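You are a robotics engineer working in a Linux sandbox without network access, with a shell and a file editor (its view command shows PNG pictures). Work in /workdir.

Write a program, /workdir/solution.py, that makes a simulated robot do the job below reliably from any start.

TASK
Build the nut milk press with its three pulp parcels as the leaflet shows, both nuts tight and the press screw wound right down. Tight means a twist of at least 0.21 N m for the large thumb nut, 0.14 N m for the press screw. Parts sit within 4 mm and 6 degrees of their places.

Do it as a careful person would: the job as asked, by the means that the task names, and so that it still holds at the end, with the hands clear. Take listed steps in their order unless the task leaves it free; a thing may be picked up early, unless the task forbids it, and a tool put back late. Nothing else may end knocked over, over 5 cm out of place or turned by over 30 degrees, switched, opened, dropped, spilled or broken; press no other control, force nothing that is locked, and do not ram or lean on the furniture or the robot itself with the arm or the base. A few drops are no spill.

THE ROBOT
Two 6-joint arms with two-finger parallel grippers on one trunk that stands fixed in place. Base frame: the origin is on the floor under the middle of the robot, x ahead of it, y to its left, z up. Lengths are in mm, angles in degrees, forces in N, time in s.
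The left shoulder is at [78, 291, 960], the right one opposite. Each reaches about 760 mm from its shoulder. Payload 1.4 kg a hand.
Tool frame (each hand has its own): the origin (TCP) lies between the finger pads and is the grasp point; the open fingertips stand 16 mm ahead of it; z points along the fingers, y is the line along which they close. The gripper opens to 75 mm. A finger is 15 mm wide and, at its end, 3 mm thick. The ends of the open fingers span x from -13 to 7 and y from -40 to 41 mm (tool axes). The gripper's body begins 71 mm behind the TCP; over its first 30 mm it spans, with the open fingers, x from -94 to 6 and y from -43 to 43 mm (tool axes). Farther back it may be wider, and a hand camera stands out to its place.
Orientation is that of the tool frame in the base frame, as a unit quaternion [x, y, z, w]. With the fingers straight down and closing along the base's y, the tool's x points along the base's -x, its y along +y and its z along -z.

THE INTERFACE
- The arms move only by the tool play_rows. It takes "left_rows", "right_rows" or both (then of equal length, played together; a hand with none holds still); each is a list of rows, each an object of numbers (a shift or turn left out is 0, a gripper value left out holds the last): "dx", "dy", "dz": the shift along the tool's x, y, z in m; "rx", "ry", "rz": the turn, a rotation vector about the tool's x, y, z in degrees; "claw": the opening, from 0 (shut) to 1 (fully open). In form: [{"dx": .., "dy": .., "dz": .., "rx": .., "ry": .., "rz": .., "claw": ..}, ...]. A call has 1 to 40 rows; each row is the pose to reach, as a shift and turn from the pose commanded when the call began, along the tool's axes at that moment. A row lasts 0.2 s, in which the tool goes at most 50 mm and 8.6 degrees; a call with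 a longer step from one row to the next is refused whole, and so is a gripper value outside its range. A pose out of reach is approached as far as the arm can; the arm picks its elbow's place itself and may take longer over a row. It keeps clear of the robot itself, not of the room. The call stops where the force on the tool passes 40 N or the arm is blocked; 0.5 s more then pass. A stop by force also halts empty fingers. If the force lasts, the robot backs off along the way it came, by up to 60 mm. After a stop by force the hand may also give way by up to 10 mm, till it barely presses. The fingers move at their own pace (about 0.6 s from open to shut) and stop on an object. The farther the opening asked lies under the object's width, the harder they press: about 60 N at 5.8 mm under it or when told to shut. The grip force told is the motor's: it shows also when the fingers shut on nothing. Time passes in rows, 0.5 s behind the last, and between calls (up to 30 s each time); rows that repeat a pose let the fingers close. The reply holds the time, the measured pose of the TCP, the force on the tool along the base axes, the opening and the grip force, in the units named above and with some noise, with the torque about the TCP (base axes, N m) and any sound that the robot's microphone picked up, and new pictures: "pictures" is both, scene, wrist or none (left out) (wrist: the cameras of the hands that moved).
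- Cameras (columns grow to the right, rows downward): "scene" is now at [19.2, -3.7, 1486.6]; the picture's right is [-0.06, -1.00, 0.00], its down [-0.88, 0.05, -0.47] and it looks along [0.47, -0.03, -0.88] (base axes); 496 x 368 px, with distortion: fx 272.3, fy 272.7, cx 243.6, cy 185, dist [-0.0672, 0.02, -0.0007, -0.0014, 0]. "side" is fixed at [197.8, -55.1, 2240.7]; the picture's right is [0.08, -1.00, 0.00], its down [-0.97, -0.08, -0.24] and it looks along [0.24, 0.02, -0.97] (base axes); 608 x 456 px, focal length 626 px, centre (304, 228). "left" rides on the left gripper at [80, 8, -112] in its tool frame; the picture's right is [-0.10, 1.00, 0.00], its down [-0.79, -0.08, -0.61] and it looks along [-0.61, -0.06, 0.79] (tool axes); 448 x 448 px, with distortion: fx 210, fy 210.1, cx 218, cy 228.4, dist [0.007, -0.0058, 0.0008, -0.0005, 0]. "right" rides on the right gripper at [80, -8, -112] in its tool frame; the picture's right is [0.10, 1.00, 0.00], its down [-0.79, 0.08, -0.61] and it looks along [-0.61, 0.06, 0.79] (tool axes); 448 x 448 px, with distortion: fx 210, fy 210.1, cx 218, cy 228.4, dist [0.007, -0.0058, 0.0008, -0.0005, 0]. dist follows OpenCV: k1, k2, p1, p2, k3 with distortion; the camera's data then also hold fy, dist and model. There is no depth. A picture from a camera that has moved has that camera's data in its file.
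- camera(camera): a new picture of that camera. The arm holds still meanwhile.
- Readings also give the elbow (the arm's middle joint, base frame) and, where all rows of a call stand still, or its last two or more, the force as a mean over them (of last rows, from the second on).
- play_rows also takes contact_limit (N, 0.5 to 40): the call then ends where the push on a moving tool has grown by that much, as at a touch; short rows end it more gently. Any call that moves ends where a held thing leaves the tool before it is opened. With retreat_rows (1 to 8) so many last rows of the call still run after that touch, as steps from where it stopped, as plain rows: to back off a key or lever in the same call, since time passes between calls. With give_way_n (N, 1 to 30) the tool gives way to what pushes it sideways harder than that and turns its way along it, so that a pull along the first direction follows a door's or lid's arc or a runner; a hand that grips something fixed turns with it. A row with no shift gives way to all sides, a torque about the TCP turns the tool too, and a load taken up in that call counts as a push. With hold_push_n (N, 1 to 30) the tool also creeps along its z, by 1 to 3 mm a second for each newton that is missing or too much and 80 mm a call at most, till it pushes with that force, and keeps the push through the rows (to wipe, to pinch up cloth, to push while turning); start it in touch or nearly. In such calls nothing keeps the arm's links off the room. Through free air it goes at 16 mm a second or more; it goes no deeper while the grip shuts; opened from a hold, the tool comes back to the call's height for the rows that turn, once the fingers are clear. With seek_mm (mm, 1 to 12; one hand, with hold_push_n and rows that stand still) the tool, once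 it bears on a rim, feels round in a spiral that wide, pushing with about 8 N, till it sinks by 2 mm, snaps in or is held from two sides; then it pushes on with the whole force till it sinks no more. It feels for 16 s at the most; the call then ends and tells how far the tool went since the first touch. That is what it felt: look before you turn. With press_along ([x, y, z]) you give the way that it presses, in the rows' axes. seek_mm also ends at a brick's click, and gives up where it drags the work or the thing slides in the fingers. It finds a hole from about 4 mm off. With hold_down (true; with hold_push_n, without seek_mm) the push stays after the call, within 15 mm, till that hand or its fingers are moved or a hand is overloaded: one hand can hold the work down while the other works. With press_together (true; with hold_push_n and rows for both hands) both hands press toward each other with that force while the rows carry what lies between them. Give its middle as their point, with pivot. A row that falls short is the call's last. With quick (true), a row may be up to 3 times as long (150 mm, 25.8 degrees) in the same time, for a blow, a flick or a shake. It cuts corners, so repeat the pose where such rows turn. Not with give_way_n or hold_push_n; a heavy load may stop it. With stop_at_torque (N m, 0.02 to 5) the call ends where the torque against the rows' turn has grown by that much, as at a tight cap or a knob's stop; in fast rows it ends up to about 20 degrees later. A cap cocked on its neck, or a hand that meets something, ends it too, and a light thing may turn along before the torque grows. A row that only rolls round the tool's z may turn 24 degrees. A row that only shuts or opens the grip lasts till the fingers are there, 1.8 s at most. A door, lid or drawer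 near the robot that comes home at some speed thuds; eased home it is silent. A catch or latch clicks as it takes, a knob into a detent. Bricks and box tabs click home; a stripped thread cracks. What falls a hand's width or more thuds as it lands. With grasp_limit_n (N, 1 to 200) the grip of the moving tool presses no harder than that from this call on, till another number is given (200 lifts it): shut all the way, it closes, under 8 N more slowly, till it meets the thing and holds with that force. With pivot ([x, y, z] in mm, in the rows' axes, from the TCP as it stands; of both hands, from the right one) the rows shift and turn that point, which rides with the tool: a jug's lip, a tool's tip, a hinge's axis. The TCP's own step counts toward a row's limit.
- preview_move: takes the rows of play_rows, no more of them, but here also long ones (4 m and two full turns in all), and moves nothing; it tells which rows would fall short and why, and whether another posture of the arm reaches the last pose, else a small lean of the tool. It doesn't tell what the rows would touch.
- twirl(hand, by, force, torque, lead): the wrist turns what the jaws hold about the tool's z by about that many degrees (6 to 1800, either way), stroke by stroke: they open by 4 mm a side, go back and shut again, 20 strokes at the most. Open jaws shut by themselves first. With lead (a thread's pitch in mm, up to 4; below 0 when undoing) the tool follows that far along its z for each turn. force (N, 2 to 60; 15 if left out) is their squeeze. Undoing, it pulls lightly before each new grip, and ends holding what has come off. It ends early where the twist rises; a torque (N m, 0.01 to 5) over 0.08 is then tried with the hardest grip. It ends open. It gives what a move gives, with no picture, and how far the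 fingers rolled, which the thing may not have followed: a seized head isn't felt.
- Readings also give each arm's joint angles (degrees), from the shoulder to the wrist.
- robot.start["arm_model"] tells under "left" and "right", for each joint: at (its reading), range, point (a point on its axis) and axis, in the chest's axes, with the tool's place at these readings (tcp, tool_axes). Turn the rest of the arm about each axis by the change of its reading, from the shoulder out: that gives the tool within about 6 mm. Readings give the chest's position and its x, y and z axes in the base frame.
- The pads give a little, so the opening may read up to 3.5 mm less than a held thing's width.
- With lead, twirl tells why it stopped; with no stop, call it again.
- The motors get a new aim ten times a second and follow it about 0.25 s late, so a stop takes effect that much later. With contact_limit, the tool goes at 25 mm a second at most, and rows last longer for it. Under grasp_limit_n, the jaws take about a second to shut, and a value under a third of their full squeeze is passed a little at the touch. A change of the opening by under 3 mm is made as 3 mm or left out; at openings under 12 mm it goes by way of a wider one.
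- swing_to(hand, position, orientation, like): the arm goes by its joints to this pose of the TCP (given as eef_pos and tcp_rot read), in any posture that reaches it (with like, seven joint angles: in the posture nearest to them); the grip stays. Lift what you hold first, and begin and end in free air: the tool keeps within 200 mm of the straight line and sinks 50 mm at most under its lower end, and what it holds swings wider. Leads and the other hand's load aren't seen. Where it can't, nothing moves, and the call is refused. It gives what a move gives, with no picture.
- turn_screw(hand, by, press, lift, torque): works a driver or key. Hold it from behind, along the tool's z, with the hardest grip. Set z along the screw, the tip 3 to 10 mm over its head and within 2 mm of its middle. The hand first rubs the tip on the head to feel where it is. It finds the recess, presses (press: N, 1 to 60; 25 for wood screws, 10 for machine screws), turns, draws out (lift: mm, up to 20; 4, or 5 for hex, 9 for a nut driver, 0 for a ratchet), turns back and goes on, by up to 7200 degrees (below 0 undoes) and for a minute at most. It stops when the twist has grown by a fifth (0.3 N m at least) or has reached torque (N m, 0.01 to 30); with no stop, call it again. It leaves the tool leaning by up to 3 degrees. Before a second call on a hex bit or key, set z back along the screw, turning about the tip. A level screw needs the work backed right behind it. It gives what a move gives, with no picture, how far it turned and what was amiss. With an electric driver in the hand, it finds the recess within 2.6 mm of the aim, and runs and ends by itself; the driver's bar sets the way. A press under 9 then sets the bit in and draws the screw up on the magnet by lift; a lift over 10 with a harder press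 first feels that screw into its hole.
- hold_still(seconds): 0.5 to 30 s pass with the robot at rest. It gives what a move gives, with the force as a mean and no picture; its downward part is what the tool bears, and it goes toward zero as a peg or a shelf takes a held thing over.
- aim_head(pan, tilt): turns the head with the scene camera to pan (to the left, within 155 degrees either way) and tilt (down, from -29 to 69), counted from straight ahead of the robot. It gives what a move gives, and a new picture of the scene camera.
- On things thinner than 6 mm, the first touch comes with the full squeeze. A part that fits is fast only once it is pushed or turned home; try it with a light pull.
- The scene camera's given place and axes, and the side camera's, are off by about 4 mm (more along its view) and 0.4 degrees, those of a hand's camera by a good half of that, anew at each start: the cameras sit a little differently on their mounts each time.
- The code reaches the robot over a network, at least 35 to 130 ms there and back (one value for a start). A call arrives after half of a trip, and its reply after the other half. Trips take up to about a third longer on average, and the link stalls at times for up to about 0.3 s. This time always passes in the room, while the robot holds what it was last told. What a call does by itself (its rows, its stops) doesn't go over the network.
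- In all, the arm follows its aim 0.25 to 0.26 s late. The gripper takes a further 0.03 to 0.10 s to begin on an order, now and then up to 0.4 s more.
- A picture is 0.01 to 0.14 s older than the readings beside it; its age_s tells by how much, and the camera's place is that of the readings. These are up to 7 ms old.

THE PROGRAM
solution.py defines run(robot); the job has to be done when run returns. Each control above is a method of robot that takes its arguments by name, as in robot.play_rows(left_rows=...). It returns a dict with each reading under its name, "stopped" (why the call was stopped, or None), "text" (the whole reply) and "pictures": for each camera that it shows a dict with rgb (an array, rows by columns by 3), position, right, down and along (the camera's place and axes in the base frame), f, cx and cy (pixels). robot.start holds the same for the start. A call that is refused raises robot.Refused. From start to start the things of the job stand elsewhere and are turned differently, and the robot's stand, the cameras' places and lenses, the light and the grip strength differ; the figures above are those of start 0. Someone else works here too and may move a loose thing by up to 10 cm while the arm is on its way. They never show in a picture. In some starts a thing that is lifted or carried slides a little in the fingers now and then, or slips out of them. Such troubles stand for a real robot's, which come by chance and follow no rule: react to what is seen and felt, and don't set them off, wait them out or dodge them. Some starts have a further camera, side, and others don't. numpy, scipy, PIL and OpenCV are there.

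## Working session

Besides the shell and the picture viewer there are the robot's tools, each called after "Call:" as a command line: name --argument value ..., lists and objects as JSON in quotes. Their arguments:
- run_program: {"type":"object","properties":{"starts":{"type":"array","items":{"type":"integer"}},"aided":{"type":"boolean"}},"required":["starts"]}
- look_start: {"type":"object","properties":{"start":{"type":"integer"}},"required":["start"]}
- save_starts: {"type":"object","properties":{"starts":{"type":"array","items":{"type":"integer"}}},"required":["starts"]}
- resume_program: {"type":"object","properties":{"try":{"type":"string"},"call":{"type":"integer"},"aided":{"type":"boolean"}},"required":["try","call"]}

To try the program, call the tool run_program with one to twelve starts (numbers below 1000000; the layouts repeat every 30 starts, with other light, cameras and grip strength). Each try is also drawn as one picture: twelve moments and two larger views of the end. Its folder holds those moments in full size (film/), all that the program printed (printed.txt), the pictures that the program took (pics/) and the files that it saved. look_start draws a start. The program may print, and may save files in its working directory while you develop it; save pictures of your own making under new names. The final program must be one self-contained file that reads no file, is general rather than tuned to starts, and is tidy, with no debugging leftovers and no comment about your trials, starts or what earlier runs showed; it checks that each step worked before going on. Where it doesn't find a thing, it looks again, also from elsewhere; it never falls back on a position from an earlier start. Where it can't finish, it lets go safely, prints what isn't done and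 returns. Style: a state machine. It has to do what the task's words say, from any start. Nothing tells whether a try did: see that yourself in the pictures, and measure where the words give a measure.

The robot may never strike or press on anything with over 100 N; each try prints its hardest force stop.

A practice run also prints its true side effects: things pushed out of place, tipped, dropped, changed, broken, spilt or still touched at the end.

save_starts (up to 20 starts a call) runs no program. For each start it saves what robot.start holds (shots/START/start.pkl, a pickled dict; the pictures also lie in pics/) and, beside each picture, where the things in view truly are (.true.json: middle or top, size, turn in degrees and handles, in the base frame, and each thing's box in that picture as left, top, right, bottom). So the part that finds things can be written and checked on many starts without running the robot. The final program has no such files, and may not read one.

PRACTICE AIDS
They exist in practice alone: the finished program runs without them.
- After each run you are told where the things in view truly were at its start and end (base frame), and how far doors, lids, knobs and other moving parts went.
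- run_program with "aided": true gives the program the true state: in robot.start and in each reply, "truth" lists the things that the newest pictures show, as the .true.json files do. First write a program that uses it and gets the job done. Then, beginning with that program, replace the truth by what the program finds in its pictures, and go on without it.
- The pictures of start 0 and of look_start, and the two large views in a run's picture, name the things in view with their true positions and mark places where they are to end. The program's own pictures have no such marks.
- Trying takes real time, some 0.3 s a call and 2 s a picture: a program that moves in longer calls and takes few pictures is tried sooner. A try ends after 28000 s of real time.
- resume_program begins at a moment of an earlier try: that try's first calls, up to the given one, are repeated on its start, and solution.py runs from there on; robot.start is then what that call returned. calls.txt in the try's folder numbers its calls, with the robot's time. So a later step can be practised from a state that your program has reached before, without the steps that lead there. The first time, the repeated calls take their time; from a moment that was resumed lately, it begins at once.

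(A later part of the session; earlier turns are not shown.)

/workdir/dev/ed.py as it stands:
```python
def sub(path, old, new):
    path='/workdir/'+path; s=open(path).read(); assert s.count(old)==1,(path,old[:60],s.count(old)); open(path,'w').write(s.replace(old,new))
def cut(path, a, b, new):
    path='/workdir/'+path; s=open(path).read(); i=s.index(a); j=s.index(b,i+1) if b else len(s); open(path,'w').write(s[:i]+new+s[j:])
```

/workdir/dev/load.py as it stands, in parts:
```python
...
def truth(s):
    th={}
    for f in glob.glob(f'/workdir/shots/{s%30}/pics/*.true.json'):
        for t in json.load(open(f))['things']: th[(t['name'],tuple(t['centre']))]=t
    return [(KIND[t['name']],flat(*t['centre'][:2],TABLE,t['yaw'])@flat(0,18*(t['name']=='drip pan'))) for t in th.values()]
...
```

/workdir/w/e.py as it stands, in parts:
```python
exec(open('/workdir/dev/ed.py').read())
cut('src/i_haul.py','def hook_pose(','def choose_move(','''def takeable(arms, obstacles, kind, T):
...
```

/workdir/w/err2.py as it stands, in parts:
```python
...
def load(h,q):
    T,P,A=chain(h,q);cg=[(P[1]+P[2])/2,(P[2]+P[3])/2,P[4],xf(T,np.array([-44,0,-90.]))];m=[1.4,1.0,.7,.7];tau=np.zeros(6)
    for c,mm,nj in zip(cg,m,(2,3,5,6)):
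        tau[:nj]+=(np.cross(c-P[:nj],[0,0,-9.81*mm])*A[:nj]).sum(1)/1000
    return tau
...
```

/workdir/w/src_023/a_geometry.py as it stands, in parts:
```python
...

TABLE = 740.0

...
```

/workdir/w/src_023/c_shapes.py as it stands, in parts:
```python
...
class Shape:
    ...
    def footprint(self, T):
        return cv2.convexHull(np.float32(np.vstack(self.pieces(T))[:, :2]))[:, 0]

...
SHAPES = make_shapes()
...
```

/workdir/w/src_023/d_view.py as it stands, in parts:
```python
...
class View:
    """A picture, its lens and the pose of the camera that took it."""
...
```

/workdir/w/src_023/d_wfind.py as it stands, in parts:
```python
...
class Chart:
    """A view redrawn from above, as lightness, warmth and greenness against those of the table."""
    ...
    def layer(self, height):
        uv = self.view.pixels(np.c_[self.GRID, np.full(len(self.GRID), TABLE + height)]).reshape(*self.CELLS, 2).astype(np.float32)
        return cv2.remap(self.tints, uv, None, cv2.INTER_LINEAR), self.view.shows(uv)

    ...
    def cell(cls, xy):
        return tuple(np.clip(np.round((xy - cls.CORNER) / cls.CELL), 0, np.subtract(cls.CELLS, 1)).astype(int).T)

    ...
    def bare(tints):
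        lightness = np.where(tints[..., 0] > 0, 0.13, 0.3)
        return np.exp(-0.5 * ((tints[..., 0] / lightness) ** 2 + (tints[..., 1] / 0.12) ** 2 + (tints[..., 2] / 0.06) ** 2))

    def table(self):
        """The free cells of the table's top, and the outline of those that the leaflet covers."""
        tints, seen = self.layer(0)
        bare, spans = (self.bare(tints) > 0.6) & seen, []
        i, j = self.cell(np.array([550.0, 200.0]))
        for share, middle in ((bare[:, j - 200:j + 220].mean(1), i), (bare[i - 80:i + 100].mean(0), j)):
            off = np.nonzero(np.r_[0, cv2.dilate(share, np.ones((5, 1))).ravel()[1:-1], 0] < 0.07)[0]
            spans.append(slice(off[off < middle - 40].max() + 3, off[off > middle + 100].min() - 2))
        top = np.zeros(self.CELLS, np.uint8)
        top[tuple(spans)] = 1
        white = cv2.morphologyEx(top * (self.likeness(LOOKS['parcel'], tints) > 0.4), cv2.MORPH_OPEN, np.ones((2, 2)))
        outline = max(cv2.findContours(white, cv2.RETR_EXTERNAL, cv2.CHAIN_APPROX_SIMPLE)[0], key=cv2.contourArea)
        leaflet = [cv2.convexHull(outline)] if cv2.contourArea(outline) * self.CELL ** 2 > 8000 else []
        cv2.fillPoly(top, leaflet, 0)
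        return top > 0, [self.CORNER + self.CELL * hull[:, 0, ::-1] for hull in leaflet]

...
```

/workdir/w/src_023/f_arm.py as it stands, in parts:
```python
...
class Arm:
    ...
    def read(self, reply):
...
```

```bash
cd /workdir && export OMP_NUM_THREADS=1 OPENBLAS_NUM_THREADS=1 && cat > dev/tables.py <<'E'
exec(open('/workdir/dev/load.py').read())
F=pickle.load(open('/workdir/w/firsts.pkl','rb'))
for n,p in F.items():
    if n<'020': continue
    v=View(dict(p,rgb=cv2.imdecode(p['rgb'],1))); c=Chart(v); t,l=c.table(); g=Chart.GRID[t.ravel()]
    tr=np.vstack([SHAPES[k].footprint(T) for k,T in truth(int(n.split('start')[1]))])
    print(n,g.min(0),g.max(0),'things',tr.min(0).round(),tr.max(0).round(),[ (o.min(0),o.max(0)) for o in l])
E
python dev/tables.py > w/t0.txt
python - <<'E'
exec(open('/workdir/dev/ed.py').read())
cut('src/d_wfind.py',"        bare, spans = (self.bare(tints) > 0.6) & seen, []\n","        white = cv2.morph",'''        bare = (self.bare(tints) > 0.6) & seen
        i, j = self.cell(np.array([550.0, 200.0]))

        def span(share, middle, bridged):
            share = cv2.morphologyEx(cv2.dilate(share, np.ones((5, 1))), cv2.MORPH_CLOSE, np.ones((bridged, 1)))
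            off = np.nonzero(np.r_[0, share.ravel()[1:-1], 0] < 0.07)[0]
            return slice(off[off < middle - 40].max() + 3, off[off > middle + 100].min() - 2)

        rows = span(bare[:, j - 200:j + 220].mean(1), i, 1)
        top = np.zeros(self.CELLS, np.uint8)
        top[rows, span(bare[rows].mean(0), j, 25)] = 1
''')
E
sed -n '/def table/,/return top/p' src/d_wfind.py; python dev/tables.py > w/t1.txt; paste <(cut -c1-85 w/t0.txt) <(cut -c13-45 w/t1.txt)
```

```text
    def table(self):
        """The free cells of the table's top, and the outline of those that the leaflet covers."""
        tints, seen = self.layer(0)
        bare = (self.bare(tints) > 0.6) & seen
        i, j = self.cell(np.array([550.0, 200.0]))

        def span(share, middle, bridged):
            share = cv2.morphologyEx(cv2.dilate(share, np.ones((5, 1))), cv2.MORPH_CLOSE, np.ones((bridged, 1)))
            off = np.nonzero(np.r_[0, share.ravel()[1:-1], 0] < 0.07)[0]
            return slice(off[off < middle - 40].max() + 3, off[off > middle + 100].min() - 2)

        rows = span(bare[:, j - 200:j + 220].mean(1), i, 1)
        top = np.zeros(self.CELLS, np.uint8)
        top[rows, span(bare[rows].mean(0), j, 25)] = 1
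        white = cv2.morphologyEx(top * (self.likeness(LOOKS['parcel'], tints) > 0.4), cv2.MORPH_OPEN, np.ones((2, 2)))
        outline = max(cv2.findContours(white, cv2.RETR_EXTERNAL, cv2.CHAIN_APPROX_SIMPLE)[0], key=cv2.contourArea)
        leaflet = [cv2.convexHull(outline)] if cv2.contourArea(outline) * self.CELL ** 2 > 8000 else []
        cv2.fillPoly(top, leaflet, 0)
        return top > 0, [self.CORNER + self.CELL * hull[:, 0, ::-1] for hull in leaflet]
020_start100 [ 240. -360.] [942.5 835. ] things [ 271. -330.] [744. 606.] [(array([ 7	 [ 240. -360.] [942.5 990. ] thin
020_start101 [ 177.5 -452.5] [930. 740.] things [ 236. -384.] [702. 468.] [(array([ 7	 [ 177.5 -455. ] [930. 990.] thin
020_start90 [ 335.  -457.5] [985. 735.] things [ 344. -414.] [837. 477.] [(array([ 81	[ 335.  -457.5] [985. 735.] thing
020_start91 [ 235.  -397.5] [927.5 800. ] things [ 247. -401.] [737. 506.] [(array([7	[ 235.  -397.5] [927.5 800. ] thi
020_start92 [ 177.5 -207.5] [890. 990.] things [ 174. -212.] [775. 757.] [(array([677	[ 177.5 -207.5] [890. 990.] thing
020_start93 [ 290.  -467.5] [985.  732.5] things [ 319. -419.] [778. 442.] [(array([ 	[ 290.  -467.5] [985.  732.5] thi
020_start94 [ 232.5 -355. ] [935.  852.5] things [ 263. -324.] [749. 601.] [(array([6	[ 232.5 -355. ] [935.  852.5] thi
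020_start95 [ 230.  -357.5] [930. 835.] things [ 252. -309.] [783. 547.] [(array([667	[ 230.  -357.5] [930. 835.] thing
020_start96 [ 290.  -417.5] [985. 790.] things [ 301. -374.] [791. 553.] [(array([762	[ 290.  -417.5] [985. 790.] thing
020_start97 [ 287.5 -470. ] [985.  737.5] things [ 295. -430.] [755. 468.] [(array([ 	[ 287.5 -470. ] [985.  737.5] thi
020_start98 [ 280.  -447.5] [972.5 740. ] things [ 328. -410.] [817. 515.] [(array([ 	[ 280.  -447.5] [972.5 740. ] thi
020_start99 [ 232.5 -305. ] [935.  897.5] things [ 239. -282.] [746. 656.] [(array([6	[ 232.5 -305. ] [935. 990.] thing
021_start102 [ 240. -310.] [952.5 900. ] things [ 235. -260.] [671. 607.] [(array([69	 [ 240. -310.] [952.5 990. ] thin
021_start103 [ 235. -365.] [932.5 822.5] things [ 245. -332.] [712. 656.] [(array([69	 [ 235. -365.] [932.5 990. ] thin
021_start104 [ 235. -350.] [930.  842.5] things [ 250. -335.] [752. 545.] [(array([71	 [ 235. -350.] [930.  842.5] thin
021_start105 [ 337.5 -412.5] [985.  777.5] things [ 333. -348.] [823. 520.] [(array([	 [ 337.5 -412.5] [985.  777.5] th
021_start106 [ 177.5 -357.5] [887.5 835. ] things [ 198. -330.] [696. 630.] [(array([	 [ 177.5 -357.5] [887.5 837.5] th
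021_start107 [ 177.5 -360. ] [895. 840.] things [ 195. -335.] [635. 594.] [(array([67	 [ 177.5 -360. ] [895. 990.] thin
021_start108 [ 237.5 -362.5] [932.5 825. ] things [ 247. -335.] [803. 607.] [(array([	 [ 237.5 -362.5] [932.5 825. ] th
021_start109 [ 232.5 -360. ] [930.  832.5] things [ 309. -310.] [821. 547.] [(array([	 [ 232.5 -360. ] [930.  832.5] th
021_start110 [ 177.5 -412.5] [890.  792.5] things [ 178. -398.] [761. 549.] [(array([	 [ 177.5 -412.5] [890. 810.] thin
021_start111 [ 285.  -417.5] [980. 770.] things [ 312. -376.] [753. 502.] [(array([ 7	 [ 285.  -417.5] [980. 770.] thin
021_start112 [ 280.  -407.5] [967.5 775. ] things [ 322. -366.] [752. 485.] [(array([	 [ 280.  -407.5] [967.5 775. ] th
021_start113 [ 285.  -407.5] [975.  782.5] things [ 303. -334.] [849. 510.] [(array([	 [ 285. -410.] [975.  782.5] thin
023_start114 [ 287.5 -402.5] [982.5 790. ] things [ 293. -359.] [763. 518.] [(array([	 [ 287.5 -402.5] [982.5 792.5] th
023_start115 [ 285. -305.] [980. 885.] things [ 322. -288.] [803. 615.] [(array([757.	 [ 285. -305.] [980. 885.] things
023_start116 [ 287.5 -320. ] [985. 880.] things [ 298. -266.] [778. 696.] [(array([ 7	 [ 287.5 -317.5] [985. 880.] thin
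023_start117 [ 282.5 -367.5] [985. 850.] things [ 291. -337.] [807. 590.] [(array([77	 [ 282.5 -367.5] [985. 850.] thin
023_start118 [235. -65.] [925.  732.5] things [ 264. -452.] [684. 486.] [(array([690.	 [ 235.  -452.5] [925.  732.5] th
023_start119 [ 232.5 -357.5] [925.  837.5] things [ 252. -318.] [752. 542.] [(array([	 [ 232.5 -357.5] [925.  837.5] th
023_start120 [ 340.  -462.5] [985. 740.] things [ 344. -414.] [837. 477.] [(array([ 8	 [ 340.  -462.5] [985. 740.] thin
023_start121 [ 232.5 -417.5] [925. 770.] things [ 247. -401.] [737. 506.] [(array([66	 [ 232.5 -417.5] [925. 770.] thin
023_start122 [ 177.5 -207.5] [892.5 990. ] things [ 174. -212.] [775. 757.] [(array([	 [ 177.5 -207.5] [892.5 990. ] th
023_start123 [ 290. -465.] [985. 735.] things [ 319. -419.] [778. 442.] [(array([ 742	 [ 290. -465.] [985. 735.] things
023_start124 [ 242.5 -352.5] [940. 845.] things [ 263. -324.] [749. 601.] [(array([66	 [ 242.5 -352.5] [940. 900.] thin
023_start125 [ 247.5 -342.5] [947.5 850. ] things [ 252. -309.] [783. 547.] [(array([	 [ 247.5 -342.5] [947.5 990. ] th
```

```bash
cd /workdir && export OMP_NUM_THREADS=1 OPENBLAS_NUM_THREADS=1 && cat > w/x.py <<'E'
exec(open('/workdir/dev/load.py').read())
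F=pickle.load(open('/workdir/w/firsts.pkl','rb'))
for n,p in F.items():
    v=View(dict(p,rgb=cv2.imdecode(p['rgb'],1))); c=Chart(v); tints,seen=c.layer(0); bare=(c.bare(tints)>0.6)&seen
    t,l=c.table(); rows=np.nonzero(t.any(1))[0]; rows=slice(rows[0],rows[-1])
    share=cv2.dilate(bare[rows].mean(0),np.ones((5,1))).ravel()
    j=320; off=np.nonzero(np.r_[0,share[1:-1],0]<0.07)[0]; a,b=off[off<j-40].max()+3,off[off>j+100].min()-2
    print(n,a*2.5-600,b*2.5-600,(b-a)*2.5,'min inside',share[a+15:b-15].min().round(2),'at',(share[a+15:b-15].argmin()+a+15)*2.5-600,'min outside',share[max(a-12,0):a].min().round(2),share[b:b+12].min().round(2), '| near', rows.start*2.5+170)
E
python w/x.py
```

```text
013_start2 -207.5 992.5 1200.0 min inside 0.2 at 340.0 min outside 0.03 0.12 | near 177.5
013_start38 -457.5 732.5 1190.0 min inside 0.16 at -52.5 min outside 0.0 0.0 | near 280.0
013_start39 -307.5 887.5 1195.0 min inside 0.06 at 252.5 min outside 0.0 0.0 | near 237.5
014_start2 -207.5 992.5 1200.0 min inside 0.19 at 345.0 min outside 0.03 0.12 | near 177.5
014_start39 -307.5 887.5 1195.0 min inside 0.06 at 252.5 min outside 0.0 0.0 | near 237.5
014_start46 -355.0 992.5 1347.5 min inside 0.14 at 862.5 min outside 0.01 0.22 | near 177.5
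015_start2 -207.5 992.5 1200.0 min inside 0.2 at 345.0 min outside 0.03 0.12 | near 177.5
015_start33 -462.5 732.5 1195.0 min inside 0.15 at 255.0 min outside 0.0 0.0 | near 285.0
015_start39 -307.5 887.5 1195.0 min inside 0.06 at 252.5 min outside 0.0 0.0 | near 237.5
015_start46 -352.5 992.5 1345.0 min inside 0.14 at 852.5 min outside 0.01 0.21 | near 177.5
016_start2 -207.5 992.5 1200.0 min inside 0.2 at 342.5 min outside 0.03 0.12 | near 177.5
016_start39 -307.5 887.5 1195.0 min inside 0.06 at 252.5 min outside 0.0 0.0 | near 237.5
016_start46 -355.0 992.5 1347.5 min inside 0.14 at 852.5 min outside 0.01 0.21 | near 177.5
017_start2 -207.5 992.5 1200.0 min inside 0.2 at 345.0 min outside 0.03 0.13 | near 177.5
017_start40 -352.5 842.5 1195.0 min inside 0.16 at 187.5 min outside 0.0 0.05 | near 232.5
017_start46 -355.0 992.5 1347.5 min inside 0.14 at 847.5 min outside 0.01 0.22 | near 177.5
017_start63 -455.0 747.5 1202.5 min inside 0.17 at 265.0 min outside 0.0 0.0 | near 282.5
018_start31 -405.0 790.0 1195.0 min inside 0.2 at 155.0 min outside 0.0 0.03 | near 242.5
018_start34 -362.5 845.0 1207.5 min inside 0.14 at 210.0 min outside 0.0 0.02 | near 240.0
018_start36 -405.0 787.5 1192.5 min inside 0.15 at 0.0 min outside 0.0 0.0 | near 285.0
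018_start40 -352.5 842.5 1195.0 min inside 0.16 at 187.5 min outside 0.0 0.05 | near 232.5
018_start46 -355.0 992.5 1347.5 min inside 0.14 at 850.0 min outside 0.01 0.21 | near 177.5
019_start36 -405.0 787.5 1192.5 min inside 0.15 at 0.0 min outside 0.0 0.0 | near 285.0
020_start100 -360.0 837.5 1197.5 min inside 0.15 at 182.5 min outside 0.0 0.06 | near 240.0
020_start101 -455.0 992.5 1447.5 min inside 0.1 at 747.5 min outside 0.02 0.17 | near 177.5
020_start90 -457.5 737.5 1195.0 min inside 0.11 at -52.5 min outside 0.0 0.0 | near 335.0
020_start91 -397.5 802.5 1200.0 min inside 0.18 at 165.0 min outside 0.0 0.01 | near 235.0
020_start92 -207.5 992.5 1200.0 min inside 0.2 at 340.0 min outside 0.02 0.05 | near 177.5
020_start93 -467.5 735.0 1202.5 min inside 0.15 at 257.5 min outside 0.0 0.0 | near 290.0
020_start94 -355.0 855.0 1210.0 min inside 0.14 at 212.5 min outside 0.0 0.01 | near 232.5
020_start95 -357.5 837.5 1195.0 min inside 0.08 at 202.5 min outside 0.0 0.04 | near 230.0
020_start96 -417.5 792.5 1210.0 min inside 0.15 at -7.5 min outside 0.0 0.0 | near 290.0
020_start97 -470.0 740.0 1210.0 min inside 0.22 at -25.0 min outside 0.0 0.0 | near 287.5
020_start98 -447.5 742.5 1190.0 min inside 0.16 at -45.0 min outside 0.0 0.0 | near 280.0
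020_start99 -305.0 902.5 1207.5 min inside 0.06 at 255.0 min outside 0.0 0.06 | near 232.5
021_start102 -310.0 905.0 1215.0 min inside 0.11 at 142.5 min outside 0.0 0.06 | near 240.0
021_start103 -365.0 825.0 1190.0 min inside 0.18 at 37.5 min outside 0.0 0.04 | near 235.0
021_start104 -350.0 845.0 1195.0 min inside 0.23 at 190.0 min outside 0.0 0.0 | near 235.0
021_start105 -412.5 780.0 1192.5 min inside 0.15 at 327.5 min outside 0.0 0.0 | near 337.5
021_start106 -357.5 840.0 1197.5 min inside 0.21 at 212.5 min outside 0.02 0.02 | near 177.5
021_start107 -360.0 992.5 1352.5 min inside 0.11 at 187.5 min outside 0.02 0.17 | near 177.5
021_start108 -362.5 827.5 1190.0 min inside 0.19 at 180.0 min outside 0.0 0.03 | near 237.5
021_start109 -360.0 835.0 1195.0 min inside 0.25 at 132.5 min outside 0.0 0.05 | near 232.5
021_start110 -412.5 812.5 1225.0 min inside 0.17 at 140.0 min outside 0.01 0.04 | near 177.5
021_start111 -417.5 772.5 1190.0 min inside 0.14 at 132.5 min outside 0.0 0.0 | near 285.0
021_start112 -407.5 777.5 1185.0 min inside 0.19 at 145.0 min outside 0.0 0.0 | near 280.0
021_start113 -410.0 785.0 1195.0 min inside 0.16 at 155.0 min outside 0.0 0.0 | near 285.0
023_start114 -402.5 795.0 1197.5 min inside 0.21 at 132.5 min outside 0.0 0.0 | near 287.5
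023_start115 -305.0 887.5 1192.5 min inside 0.16 at 155.0 min outside 0.0 0.0 | near 285.0
023_start116 -317.5 882.5 1200.0 min inside 0.2 at 132.5 min outside 0.0 0.0 | near 287.5
023_start117 -367.5 852.5 1220.0 min inside 0.2 at 435.0 min outside 0.0 0.0 | near 282.5
023_start118 -452.5 735.0 1187.5 min inside 0.18 at -37.5 min outside 0.0 0.0 | near 235.0
023_start119 -357.5 840.0 1197.5 min inside 0.2 at 112.5 min outside 0.0 0.05 | near 232.5
023_start120 -462.5 742.5 1205.0 min inside 0.11 at -55.0 min outside 0.0 0.0 | near 340.0
023_start121 -417.5 772.5 1190.0 min inside 0.19 at 145.0 min outside 0.0 0.01 | near 232.5
023_start122 -207.5 992.5 1200.0 min inside 0.19 at 350.0 min outside 0.02 0.89 | near 177.5
023_start123 -465.0 737.5 1202.5 min inside 0.16 at 255.0 min outside 0.0 0.0 | near 290.0
023_start124 -352.5 847.5 1200.0 min inside 0.14 at 210.0 min outside 0.0 0.05 | near 242.5
023_start125 -342.5 855.0 1197.5 min inside 0.09 at 210.0 min outside 0.0 0.06 | near 247.5
```

```bash
cd /workdir && export OMP_NUM_THREADS=1 OPENBLAS_NUM_THREADS=1 && python - <<'E'
exec(open('/workdir/dev/ed.py').read())
cut('src/d_wfind.py',"        def span(share, middle, bridged):\n","        white = cv2.morph",'''        def span(share, middle, bridged=1):
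            share = cv2.morphologyEx(cv2.dilate(share, np.ones((5, 1))), cv2.MORPH_CLOSE, np.ones((bridged, 1)))
            off = np.nonzero(np.r_[0, share.ravel()[1:-1], 0] < 0.07)[0]
            return off[off < middle - 40].max() + 3, off[off > middle + 100].min() - 2

        rows = slice(*span(bare[:, j - 200:j + 220].mean(1), i))
        right, left = span(bare[rows].mean(0), j, 25)[0], span(bare[rows].mean(0), j)[1]
        top = np.zeros(self.CELLS, np.uint8)
        top[rows, right:min(left, right + int(TABLE_LENGTH / self.CELL))] = 1
''')
E
grep -n "^TABLE" src/*.py; sed -i 's/^TABLE = 740.0/TABLE, TABLE_LENGTH = 740.0, 1205.0/' src/a_geometry.py; grep -n "^TABLE" src/*.py;  python dev/tables.py > w/t1.txt; paste <(cut -c1-45 w/t0.txt) <(cut -c13-45 w/t1.txt) | head -40; cat src/a_geometry.py | head -30
```

```text
src/a_geometry.py:9:TABLE = 740.0
src/a_geometry.py:9:TABLE, TABLE_LENGTH = 740.0, 1205.0
020_start100 [ 240. -360.] [942.5 835. ] thin	 [ 240. -360.] [942.5 835. ] thin
020_start101 [ 177.5 -452.5] [930. 740.] thin	 [ 177.5 -455. ] [930.  747.5] th
020_start90 [ 335.  -457.5] [985. 735.] thing	[ 335.  -457.5] [985. 735.] thing
020_start91 [ 235.  -397.5] [927.5 800. ] thi	[ 235.  -397.5] [927.5 800. ] thi
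020_start92 [ 177.5 -207.5] [890. 990.] thing	[ 177.5 -207.5] [890. 990.] thing
020_start93 [ 290.  -467.5] [985.  732.5] thi	[ 290.  -467.5] [985.  732.5] thi
020_start94 [ 232.5 -355. ] [935.  852.5] thi	[ 232.5 -355. ] [935.  847.5] thi
020_start95 [ 230.  -357.5] [930. 835.] thing	[ 230.  -357.5] [930. 835.] thing
020_start96 [ 290.  -417.5] [985. 790.] thing	[ 290.  -417.5] [985. 785.] thing
020_start97 [ 287.5 -470. ] [985.  737.5] thi	[ 287.5 -470. ] [985.  732.5] thi
020_start98 [ 280.  -447.5] [972.5 740. ] thi	[ 280.  -447.5] [972.5 740. ] thi
020_start99 [ 232.5 -305. ] [935.  897.5] thi	[ 232.5 -305. ] [935.  897.5] thi
021_start102 [ 240. -310.] [952.5 900. ] thin	 [ 240. -310.] [952.5 892.5] thin
021_start103 [ 235. -365.] [932.5 822.5] thin	 [ 235. -365.] [932.5 822.5] thin
021_start104 [ 235. -350.] [930.  842.5] thin	 [ 235. -350.] [930.  842.5] thin
021_start105 [ 337.5 -412.5] [985.  777.5] th	 [ 337.5 -412.5] [985.  777.5] th
021_start106 [ 177.5 -357.5] [887.5 835. ] th	 [ 177.5 -357.5] [887.5 837.5] th
021_start107 [ 177.5 -360. ] [895. 840.] thin	 [ 177.5 -360. ] [895.  842.5] th
021_start108 [ 237.5 -362.5] [932.5 825. ] th	 [ 237.5 -362.5] [932.5 825. ] th
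021_start109 [ 232.5 -360. ] [930.  832.5] th	 [ 232.5 -360. ] [930.  832.5] th
021_start110 [ 177.5 -412.5] [890.  792.5] th	 [ 177.5 -412.5] [890. 790.] thin
021_start111 [ 285.  -417.5] [980. 770.] thin	 [ 285.  -417.5] [980. 770.] thin
021_start112 [ 280.  -407.5] [967.5 775. ] th	 [ 280.  -407.5] [967.5 775. ] th
021_start113 [ 285.  -407.5] [975.  782.5] th	 [ 285. -410.] [975.  782.5] thin
023_start114 [ 287.5 -402.5] [982.5 790. ] th	 [ 287.5 -402.5] [982.5 792.5] th
023_start115 [ 285. -305.] [980. 885.] things	 [ 285. -305.] [980. 885.] things
023_start116 [ 287.5 -320. ] [985. 880.] thin	 [ 287.5 -317.5] [985. 880.] thin
023_start117 [ 282.5 -367.5] [985. 850.] thin	 [ 282.5 -367.5] [985. 835.] thin
023_start118 [235. -65.] [925.  732.5] things	 [ 235.  -452.5] [925.  732.5] th
023_start119 [ 232.5 -357.5] [925.  837.5] th	 [ 232.5 -357.5] [925.  837.5] th
023_start120 [ 340.  -462.5] [985. 740.] thin	 [ 340.  -462.5] [985. 740.] thin
023_start121 [ 232.5 -417.5] [925. 770.] thin	 [ 232.5 -417.5] [925. 770.] thin
023_start122 [ 177.5 -207.5] [892.5 990. ] th	 [ 177.5 -207.5] [892.5 990. ] th
023_start123 [ 290. -465.] [985. 735.] things	 [ 290. -465.] [985. 735.] things
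023_start124 [ 242.5 -352.5] [940. 845.] thin	 [ 242.5 -352.5] [940. 845.] thin
023_start125 [ 247.5 -342.5] [947.5 850. ] th	 [ 247.5 -342.5] [947.5 852.5] th
from contextlib import suppress
from copy import copy
from functools import cached_property
from itertools import takewhile

import cv2
import numpy as np

TABLE, TABLE_LENGTH = 740.0, 1205.0


# ------------------------------------------------------------------ geometry (mm, degrees)

def pose(rotation, position):
    T = np.eye(4)
    T[:3, :3], T[:3, 3] = rotation, position
    return T


def rot(axis, angle):
    c, s = np.cos(np.radians(angle)), np.sin(np.radians(angle))
    if axis == 'x':
        return np.array([[1, 0, 0], [0, c, -s], [0, s, c]])
    if axis == 'y':
        return np.array([[c, 0, s], [0, 1, 0], [-s, 0, c]])
    return np.array([[c, -s, 0], [s, c, 0], [0, 0, 1]])


def flat(x, y, z=0.0, yaw=0.0):
    return pose(rot('z', yaw), (x, y, z))
```

```bash
cd /workdir && export OMP_NUM_THREADS=1 OPENBLAS_NUM_THREADS=1 && cat dev/tr.sh; grep -n "^\[\|Trouble\|shift\|now at" runs/023_start117/trace.txt | head -40
```

```text
# tr.sh RUN FROM TO : the trace between two points
awk -v a="[$2]" -v b="[$3]" '$1==a{p=1} $1==b{p=0} p' /workdir/runs/$1*/trace.txt | grep -v -E "${4:-^zzz}" | cut -c1-${5:-170}
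1:[0] wake step 0 call 0 t 0 real 0
2:[1] survey step 0 call 2 t 2 real 2
3:[2] search step 0 call 30 t 55 real 89
5:[3] place_base step 0 call 30 t 55 real 89
8:   shift rack left 62.59 tilt -15 0 0 [582.7 426.8] 90.43 [326. 644.] 90.00
18:[4] place_base step 0 call 56 t 97 real 151
21:   shift rack left 82.04 tilt 8 0 0 [490.8 480.7] 90.50 [410. 658.] 90.00
31:[5] place_base step 0 call 77 t 125 real 190
34:   shift bar left 156.00 tilt 30 0 0 [408.8 363.4] 86.57 [578. 602.] 15.00
44:[6] place_base step 0 call 98 t 158 real 239
47:   shift block left 14.57 tilt 0 0 0 [311.5 432.9] -0.00 [382.  14.] -45.00
57:[7] place_base step 0 call 120 t 189 real 280
63:[8] place_base step 0 call 139 t 223 real 339
74:[9] place_base step 0 call 178 t 284 real 438
79:[10] place_base step 0 call 193 t 315 real 478
81:[11] fetch step 0 call 193 t 315 real 479
83:   shift cup left 32.44 tilt 45 0 0 [614.6 -36.6] -0.00 [480. 154.] -30.00
93:[12] fetch step 0 call 219 t 356 real 530
103:[13] fit step 0 call 229 t 371 real 549
150:[14] check step 0 call 294 t 443 real 671
153:[15] advance step 0 call 296 t 444 real 674
155:[16] fetch step 1 call 296 t 444 real 674
165:[17] fit step 1 call 306 t 459 real 696
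178:[18] check step 1 call 328 t 485 real 740
181:[19] advance step 1 call 330 t 485 real 743
183:[20] fetch step 2 call 330 t 485 real 743
185:   shift pan right 124.95 tilt 50 69 -30 [756.8 -81.8] -93.16 [508. 112.] -30.00
195:[21] fetch step 2 call 360 t 535 real 807
205:[22] fit step 2 call 372 t 560 real 835
261:[23] check step 2 call 461 t 666 real 1027
264:[24] advance step 2 call 463 t 667 real 1031
266:[25] fetch step 3 call 463 t 667 real 1031
276:[26] fit step 3 call 477 t 687 real 1056
278:Trouble: the left arm was stopped: stopped in row 14 (left hand): the held thing left the tool; the commanded pose is now the measured one
279:[27] recover step 3 call 478 t 692 real 1064
280:[28] search step 3 call 485 t 701 real 1075
282:[29] fetch step 3 call 485 t 701 real 1075
283:[30] revisit step 3 call 485 t 701 real 1075
286:Trouble: the short rack is not seen on the press
287:[31] recover step 3 call 488 t 711 real 1085
```

```bash
cd /workdir && cat src/i_haul.py
```

```text
# ------------------------------------------------------------------ bringing the base and far parts within reach

# Here complex numbers stand for points on the table and for turns.
POSTS = np.array([-POST_X, POST_X]) + 1j * POST_Y
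BASE_MIDDLE, BASE_GYRATION = 10j, 130.0


def planar(T):
    return complex(*T[:2, 3]), np.exp(1j * np.radians(yaw_of(T)))


def on_table(place, turn=1):
    return flat(place.real, place.imag, TABLE, np.angle(turn, deg=True))


def post_at(T, post):
    place, turn = planar(T)
    return place + turn * POSTS[post]


def slide(place, turn, pin, step, middle=BASE_MIDDLE, gyration=BASE_GYRATION):
    """Where a thing gets to when its point pin is drawn by a short step."""
    lever = turn * (pin - middle)
    turned = turn * np.exp(1j * (np.conj(lever) * step).imag / (gyration ** 2 + np.abs(lever) ** 2))
    return place + step + (turn - turned) * pin, turned


def dragged(T, pin, shift, *drag):
    """The poses that a thing goes through while its point pin is drawn straight by shift."""
    n, state, poses = int(abs(shift) / 15) + 1, planar(T), []
    for _ in range(n):
        state = slide(*state, pin, shift / n, *drag)
        poses.append(on_table(*state))
    return poses


def cells(points):
    return tuple(index.T for index in Chart.cell(np.stack([points.real, points.imag], -1)))


class Sweep:
    """Tells, by one bit for each, which other things a sliding thing comes within a margin of."""

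    def __init__(self, world, thing, margin):
        self.outline = thing.shape.outline
        self.things = [other for other in world.known if other is not thing and other not in world.press]
        self.bits = np.zeros(Chart.CELLS, np.int32)
        place, turn = planar(thing.T)
        for i, other in enumerate(self.things):
            room = distances(~covered([other.shape.footprint(other.T)]))
            self.bits |= (room < np.clip(room[cells(place + turn * self.outline)].min() - 4, -1, margin)) << i

    def cells(self, places, turns):
        return cells(places[:, None] + turns[:, None] * self.outline)

    def hits(self, cells):
        return np.bitwise_or.reduce(self.bits[cells], axis=1)

    def each(self, hits):
        return (hits[:, None] >> np.arange(len(self.things))) & 1

    def touched(self, poses):
        """The things that are met at these poses, each with the number of the first such pose."""
        hits = self.each(self.hits(self.cells(*np.array([planar(T) for T in poses]).T)))
        return dict(sorted(((thing, hit.argmax()) for thing, hit in zip(self.things, hits.T) if hit.any()), key=lambda item: item[1]))


class Site:
    """Plans how the left arm draws the base by its posts to where it can work on it."""
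    POST, STEP = (a.ravel() for a in np.meshgrid([0, 1], np.r_[40 * 1j ** (np.arange(12) / 3), 18 * 1j ** (np.arange(6) / 1.5)]))

    def __init__(self, world, arm):
        self.world, self.root = world, complex(*arm.root[:2])
        self.sweep, self.wide = Sweep(world, world.base, 12), Sweep(world, world.base, 26)
        self.blocked = ~world.table & (Chart.GRID[:, 0] > 500).reshape(Chart.CELLS)
        kinds = np.array([thing.kind for thing in self.sweep.things])
        self.holder, self.delicate = kinds == 'holder', (kinds == 'holder') | (kinds == 'screw')
        self.reach = max(r for r in range(300, 400, 2) if r == 300 or arm.solve(arm.station(r, 10, TABLE + STUD_Z + 25)) is not None)
        self.prices = np.array([2.5 if thing.kind == 'screw' else 0.5 + thing.shape.size[0] / 300
                                + max(0, abs(planar(thing.T)[0] - self.root) - 500) / 100 for thing in self.sweep.things])

    def last_cost(self, place, turn):
        """What speaks against leaving the base so: above all, the hand has to stand upright over both posts."""
        posts = np.array([place + turn * post - self.root for post in POSTS])
        skew = wrap(np.angle(turn / posts.mean(0), deg=True) - 90, 180)
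        far, near = np.maximum(np.abs(posts).max(0) - self.reach + 14, 0), np.maximum(310 - np.abs(posts.mean(0)), 0)
        overhang = self.world.near_edge - (place[:, None] + turn[:, None] * self.sweep.outline).real.min(1)
        return ((far / 12) ** 2 + (near / 15) ** 2 + (skew / 14) ** 4 + (np.angle(place - self.root, deg=True) / 25) ** 2
                + np.maximum(overhang - 20, 0) / 40 + (self.brink(place, turn) / 10) ** 2)

    def brink(self, place, turn):
        return np.maximum(self.world.near_edge + 65 - (place + turn * BASE_MIDDLE).real, 0)

    def advance(self, nodes, numbers):
        """The nodes that follow by one step."""
        old = np.repeat(nodes, len(self.POST))
        new, step = old.copy(), np.tile(self.STEP, len(nodes))
        new['post'], new['parent'] = np.tile(self.POST, len(nodes)), np.repeat(numbers, len(self.POST))
        new['place'], new['turn'] = place, turn = slide(old['place'], old['turn'], POSTS[new['post']], step)
        post, outline = place + turn * POSTS[new['post']], self.sweep.cells(place, turn)
        new['hits'] |= self.sweep.hits(outline)
        hit, reach = self.sweep.each(new['hits'] & ~old['hits']), np.abs(post - self.root)
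        new['cost'] += (np.abs(step) / 150 + 0.03 + (new['post'] != old['post']) + 1.5 * np.abs(turn - old['turn']) + hit @ self.prices
                        + 0.4 * self.wide.each(self.wide.hits(outline)) @ self.delicate + np.maximum(reach - 620, 0) / 40)
        return new[(hit @ self.holder == 0) & (reach > 325 + 3 * np.maximum(np.angle(post - self.root, deg=True) - 24, 0))
                   & (post.imag < self.world.wall - 130) & ~self.blocked[outline].any(1)
                   & (self.brink(place, turn) < np.maximum(20, self.brink(old['place'], old['turn'])))
                   & ((turn / planar(self.world.base.T)[1]).real > 0.3)]

    def plan(self, post=-1):
        """A* over the base's poses; gives the steps, each as the post drawn and the pose reached."""
        nodes = np.array([(*planar(self.world.base.T), post, 0, 0, -1)],
                         [('place', complex), ('turn', complex), ('post', int), ('hits', int), ('cost', float), ('parent', int)])
        waiting, seen = np.array([0]), np.full((80, 120, 64, 2), np.inf)
        best, best_cost = 0, self.last_cost(nodes['place'], nodes['turn'])[0]
        while len(waiting):
            bound = nodes['cost'][waiting] + np.maximum(np.abs(nodes['place'][waiting] - self.root) - 330, 0) / 100
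            if bound.min() + 0.3 > best_cost:
                break
            now, waiting = waiting[bound < bound.min() + 0.3], waiting[bound >= bound.min() + 0.3]
            new = self.advance(nodes[now], now)
            new = new[np.argsort(new['cost'])]
            keys = np.ravel_multi_index(np.int32([new['place'].real / 16, new['place'].imag / 16 + 60, np.angle(new['turn']) * 10 + 32,
                                                  new['post']]), seen.shape, mode='clip')
            keys, first = np.unique(keys, return_index=True)
            better = new['cost'][first] < seen.flat[keys] - 0.3
            new = new[first[better]]
            seen.flat[keys[better]] = new['cost']
            total = new['cost'] + self.last_cost(new['place'], new['turn'])
            if len(new) and total.min() < best_cost:
                best, best_cost = len(nodes) + total.argmin(), total.min()
            nodes, waiting = np.concatenate([nodes, new]), np.r_[waiting, len(nodes) + np.arange(len(new))]
        if self.last_cost(nodes['place'][[best]], nodes['turn'][[best]]) > 20:
            raise Trouble('no way to bring the base within reach')
        steps = []
        while best:
            steps.insert(0, (nodes['post'][best], on_table(nodes['place'][best], nodes['turn'][best])))
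            best = nodes['parent'][best]
        return steps

    def in_the_way(self, steps):
        return self.sweep.touched([T for _, T in steps])

    def clear_part(self, steps, tolerated):
        """The steps up to the first that meets a thing which isn't tolerated."""
        return steps and steps[:min([n for thing, n in self.in_the_way(steps).items() if thing not in tolerated], default=None)]


def first_leg(steps):
    """The poses up to the first change of post."""
    return [T for _, T in takewhile(lambda step: step[0] == steps[0][0], steps)]


def post_grip(arm, point, height, tilt):
    return tool((point.real, point.imag, TABLE + height), bearing((point.real, point.imag) - arm.root[:2]), tilt)


def choose_post_grip(world, arm, post, poses):
    """The height and tilt at which the arm can hold the post through the most of these poses of the base."""
    scenes = [(post_at(T, post), Obstacles(world, world.press, [(world.base.shape, T)])) for T in [world.base.T] + poses]
    found = []
    for height in (85, 95, 110, 125):
        for tilt in range(45, 75, 5):
            postures = []
            for point, obstacles in scenes:
                q = arm.solve(post_grip(arm, point, height, tilt), 3)
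                if q is None or not obstacles.allow(arm, q, 44, EASY):
                    break
                postures.append(q)
            if len(postures) > 1:
                found.append((max(map(strain, postures)) + height / 4 + abs(tilt - 58) / 5 - 20 * len(postures), height, tilt))
    if not found:
        raise Trouble('no grip on the post')
    return min(found)[1:]


def takeable(arms, obstacles, kind, T):
    return any(options(arm, obstacles, GRASPS[kind], turns(kind, T), HOVER, most=1) for arm in arms)


def hook_points(shape, outward):
    """Where shut fingers can draw a part in: the point, how far their tips reach past it, and a cost."""
    found = [((-outward * inner + (0, 0, high)), min(4, inner / 3), 4) for _, _, inner, _, _, high in shape.tubes if inner and high < 20]
    if not shape.period:
        return found + [(outward * shape.size[0] / 2 + (0, 0, shape.size[2]), 6, 0)]
    (_, length), (_, width), (_, top) = shape.boxes[0]
    for x in np.linspace(-1, 1, 7) * (length - 14):
        found += [(np.array([x, np.sign(outward[1]) * y, top]), past, cost) for y, past, cost in ((width, 6, 0), (12 - width, 0, 30))]
    return found


def choose_hook(arm, obstacles, point, past):
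    """A pose in which the side of the shut fingers lies on this point, their tips past it."""
    for tilt in range(30, 63, 2):
        for roll in (-90, 90, -60, 60):
            T = tool(point, bearing(point - arm.root), tilt, roll)
            T = T @ flat(3, (2.8 + past / 3) * np.sign(T[2, 1]), past - 14)
            q = arm.solve(T, 1)
            if q is not None and arm.solve(raised(T, 30)) is not None and obstacles.allow(arm, q, 0):
                return T


def choose_drag(world, arms, thing):
    """How to draw a far part nearer: the arm, its pose, the shift, the part's poses on the way, and what they meet."""
    obstacles, sweep, found = Obstacles(world, [thing]), Sweep(world, thing, 6), []
    for arm in arms:
        outward = inv(thing.T)[:3, :3] @ rot('z', bearing(thing.T[:3, 3] - arm.root))[:, 0]
        for pin, past, price in hook_points(thing.shape, outward):
            point = apply(thing.T, pin)
            hook = choose_hook(arm, obstacles, point, past)
            for veer in (0, -20, 20, -40, 40) if hook is not None else ():
                for far in (50, 85, 120):
                    shift = rot('z', bearing(arm.root - point) + veer)[:, 0] * far
                    poses = [thing.T] + dragged(thing.T, complex(*pin[:2]), complex(*shift[:2]), 0, 0.3 * np.hypot(*thing.shape.size[:2]))
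                    blocking, end = sweep.touched(poses), arm.solve(shifted(hook, shift))
                    if end is not None and obstacles.allow(arm, end, 0):
                        cost = price + (180 - tilt_of(hook)) / 4 + abs(veer) / 8 - far / 30 + 14 * len(blocking) + strain(arm.solve(hook)) / 4
                        found.append((cost, arm, hook, shift, poses, list(blocking)))
    found = sorted(found, key=lambda each: each[0])[:30]
    return min(found, key=lambda each: each[0] - 10 * takeable(arms, obstacles, thing.kind, each[4][-1]))[1:] if found else None


def choose_move(world, arms, thing, wanted, kept=()):
    """The arm, grasp, start and free spot for moving a part to where the left arm has one of the wanted grasps."""
    kind, obstacles, found = thing.kind, Obstacles(world, [thing]), []
    places, room, spare = Floor(world, [thing], kept).spots(kind)
    for arm in [thing.arm] if thing.arm else arms:
        picks = ({arm.grasp.as_held(thing): (0, None), arm.grasp: (60, None)} if thing.arm else
                 options(arm, obstacles, GRASPS[kind], turns(kind, thing.T), HOVER))
        reach = [np.linalg.norm(places[:, :2, 3] - each.root[:2], axis=1) for each in (arms[0], arm)]
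        price = (np.linalg.norm(places[:, :2, 3] - thing.place[:2, 3], axis=1) / 40
                 + (spare / 1.5 if kept and thing.shape.size[0] > 200 else np.maximum(0, 36 - room))
                 + np.maximum(0, reach[0] - 430) / 8 + np.maximum(0, 250 - reach[0]) / 4 + np.maximum(0, reach[1] - 480) / 12)
        for each, r in zip((arms[0], arm), reach) if thing.shape.period else ():
            price += np.maximum(0, r - 430) * np.abs(((places[:, :2, 3] - each.root[:2]) * places[:, :2, 1]).sum(1)) / r / 5
        tried, feasible = [], 0
        for i in np.argsort(price) if picks else ():
            if any(np.all(np.less(gap(places[i], T), (28, 20))) for T in tried):
                continue
            tried.append(places[i])
            ends = turns(kind, places[i])
            puts = options(arm, obstacles, picks, ends, HOVER, most=2)
            if puts:
                later = options(arms[0], obstacles, wanted, ends, HOVER, most=1)
                grasp = min(puts, key=lambda grasp: puts[grasp][0] + picks[grasp][0])
                cost = price[i] + (puts[grasp][0] + picks[grasp][0]) / 3 + sum(wanted[each][0] + later[each][0] for each in later) / 2
                found.append((cost + 60 * (not later), arm, grasp, picks[grasp][1], puts[grasp][1]))
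                feasible += bool(later)
            if feasible >= 10 or len(tried) >= 250:
                break
    return min(found, key=lambda each: each[0]) if found else None
```

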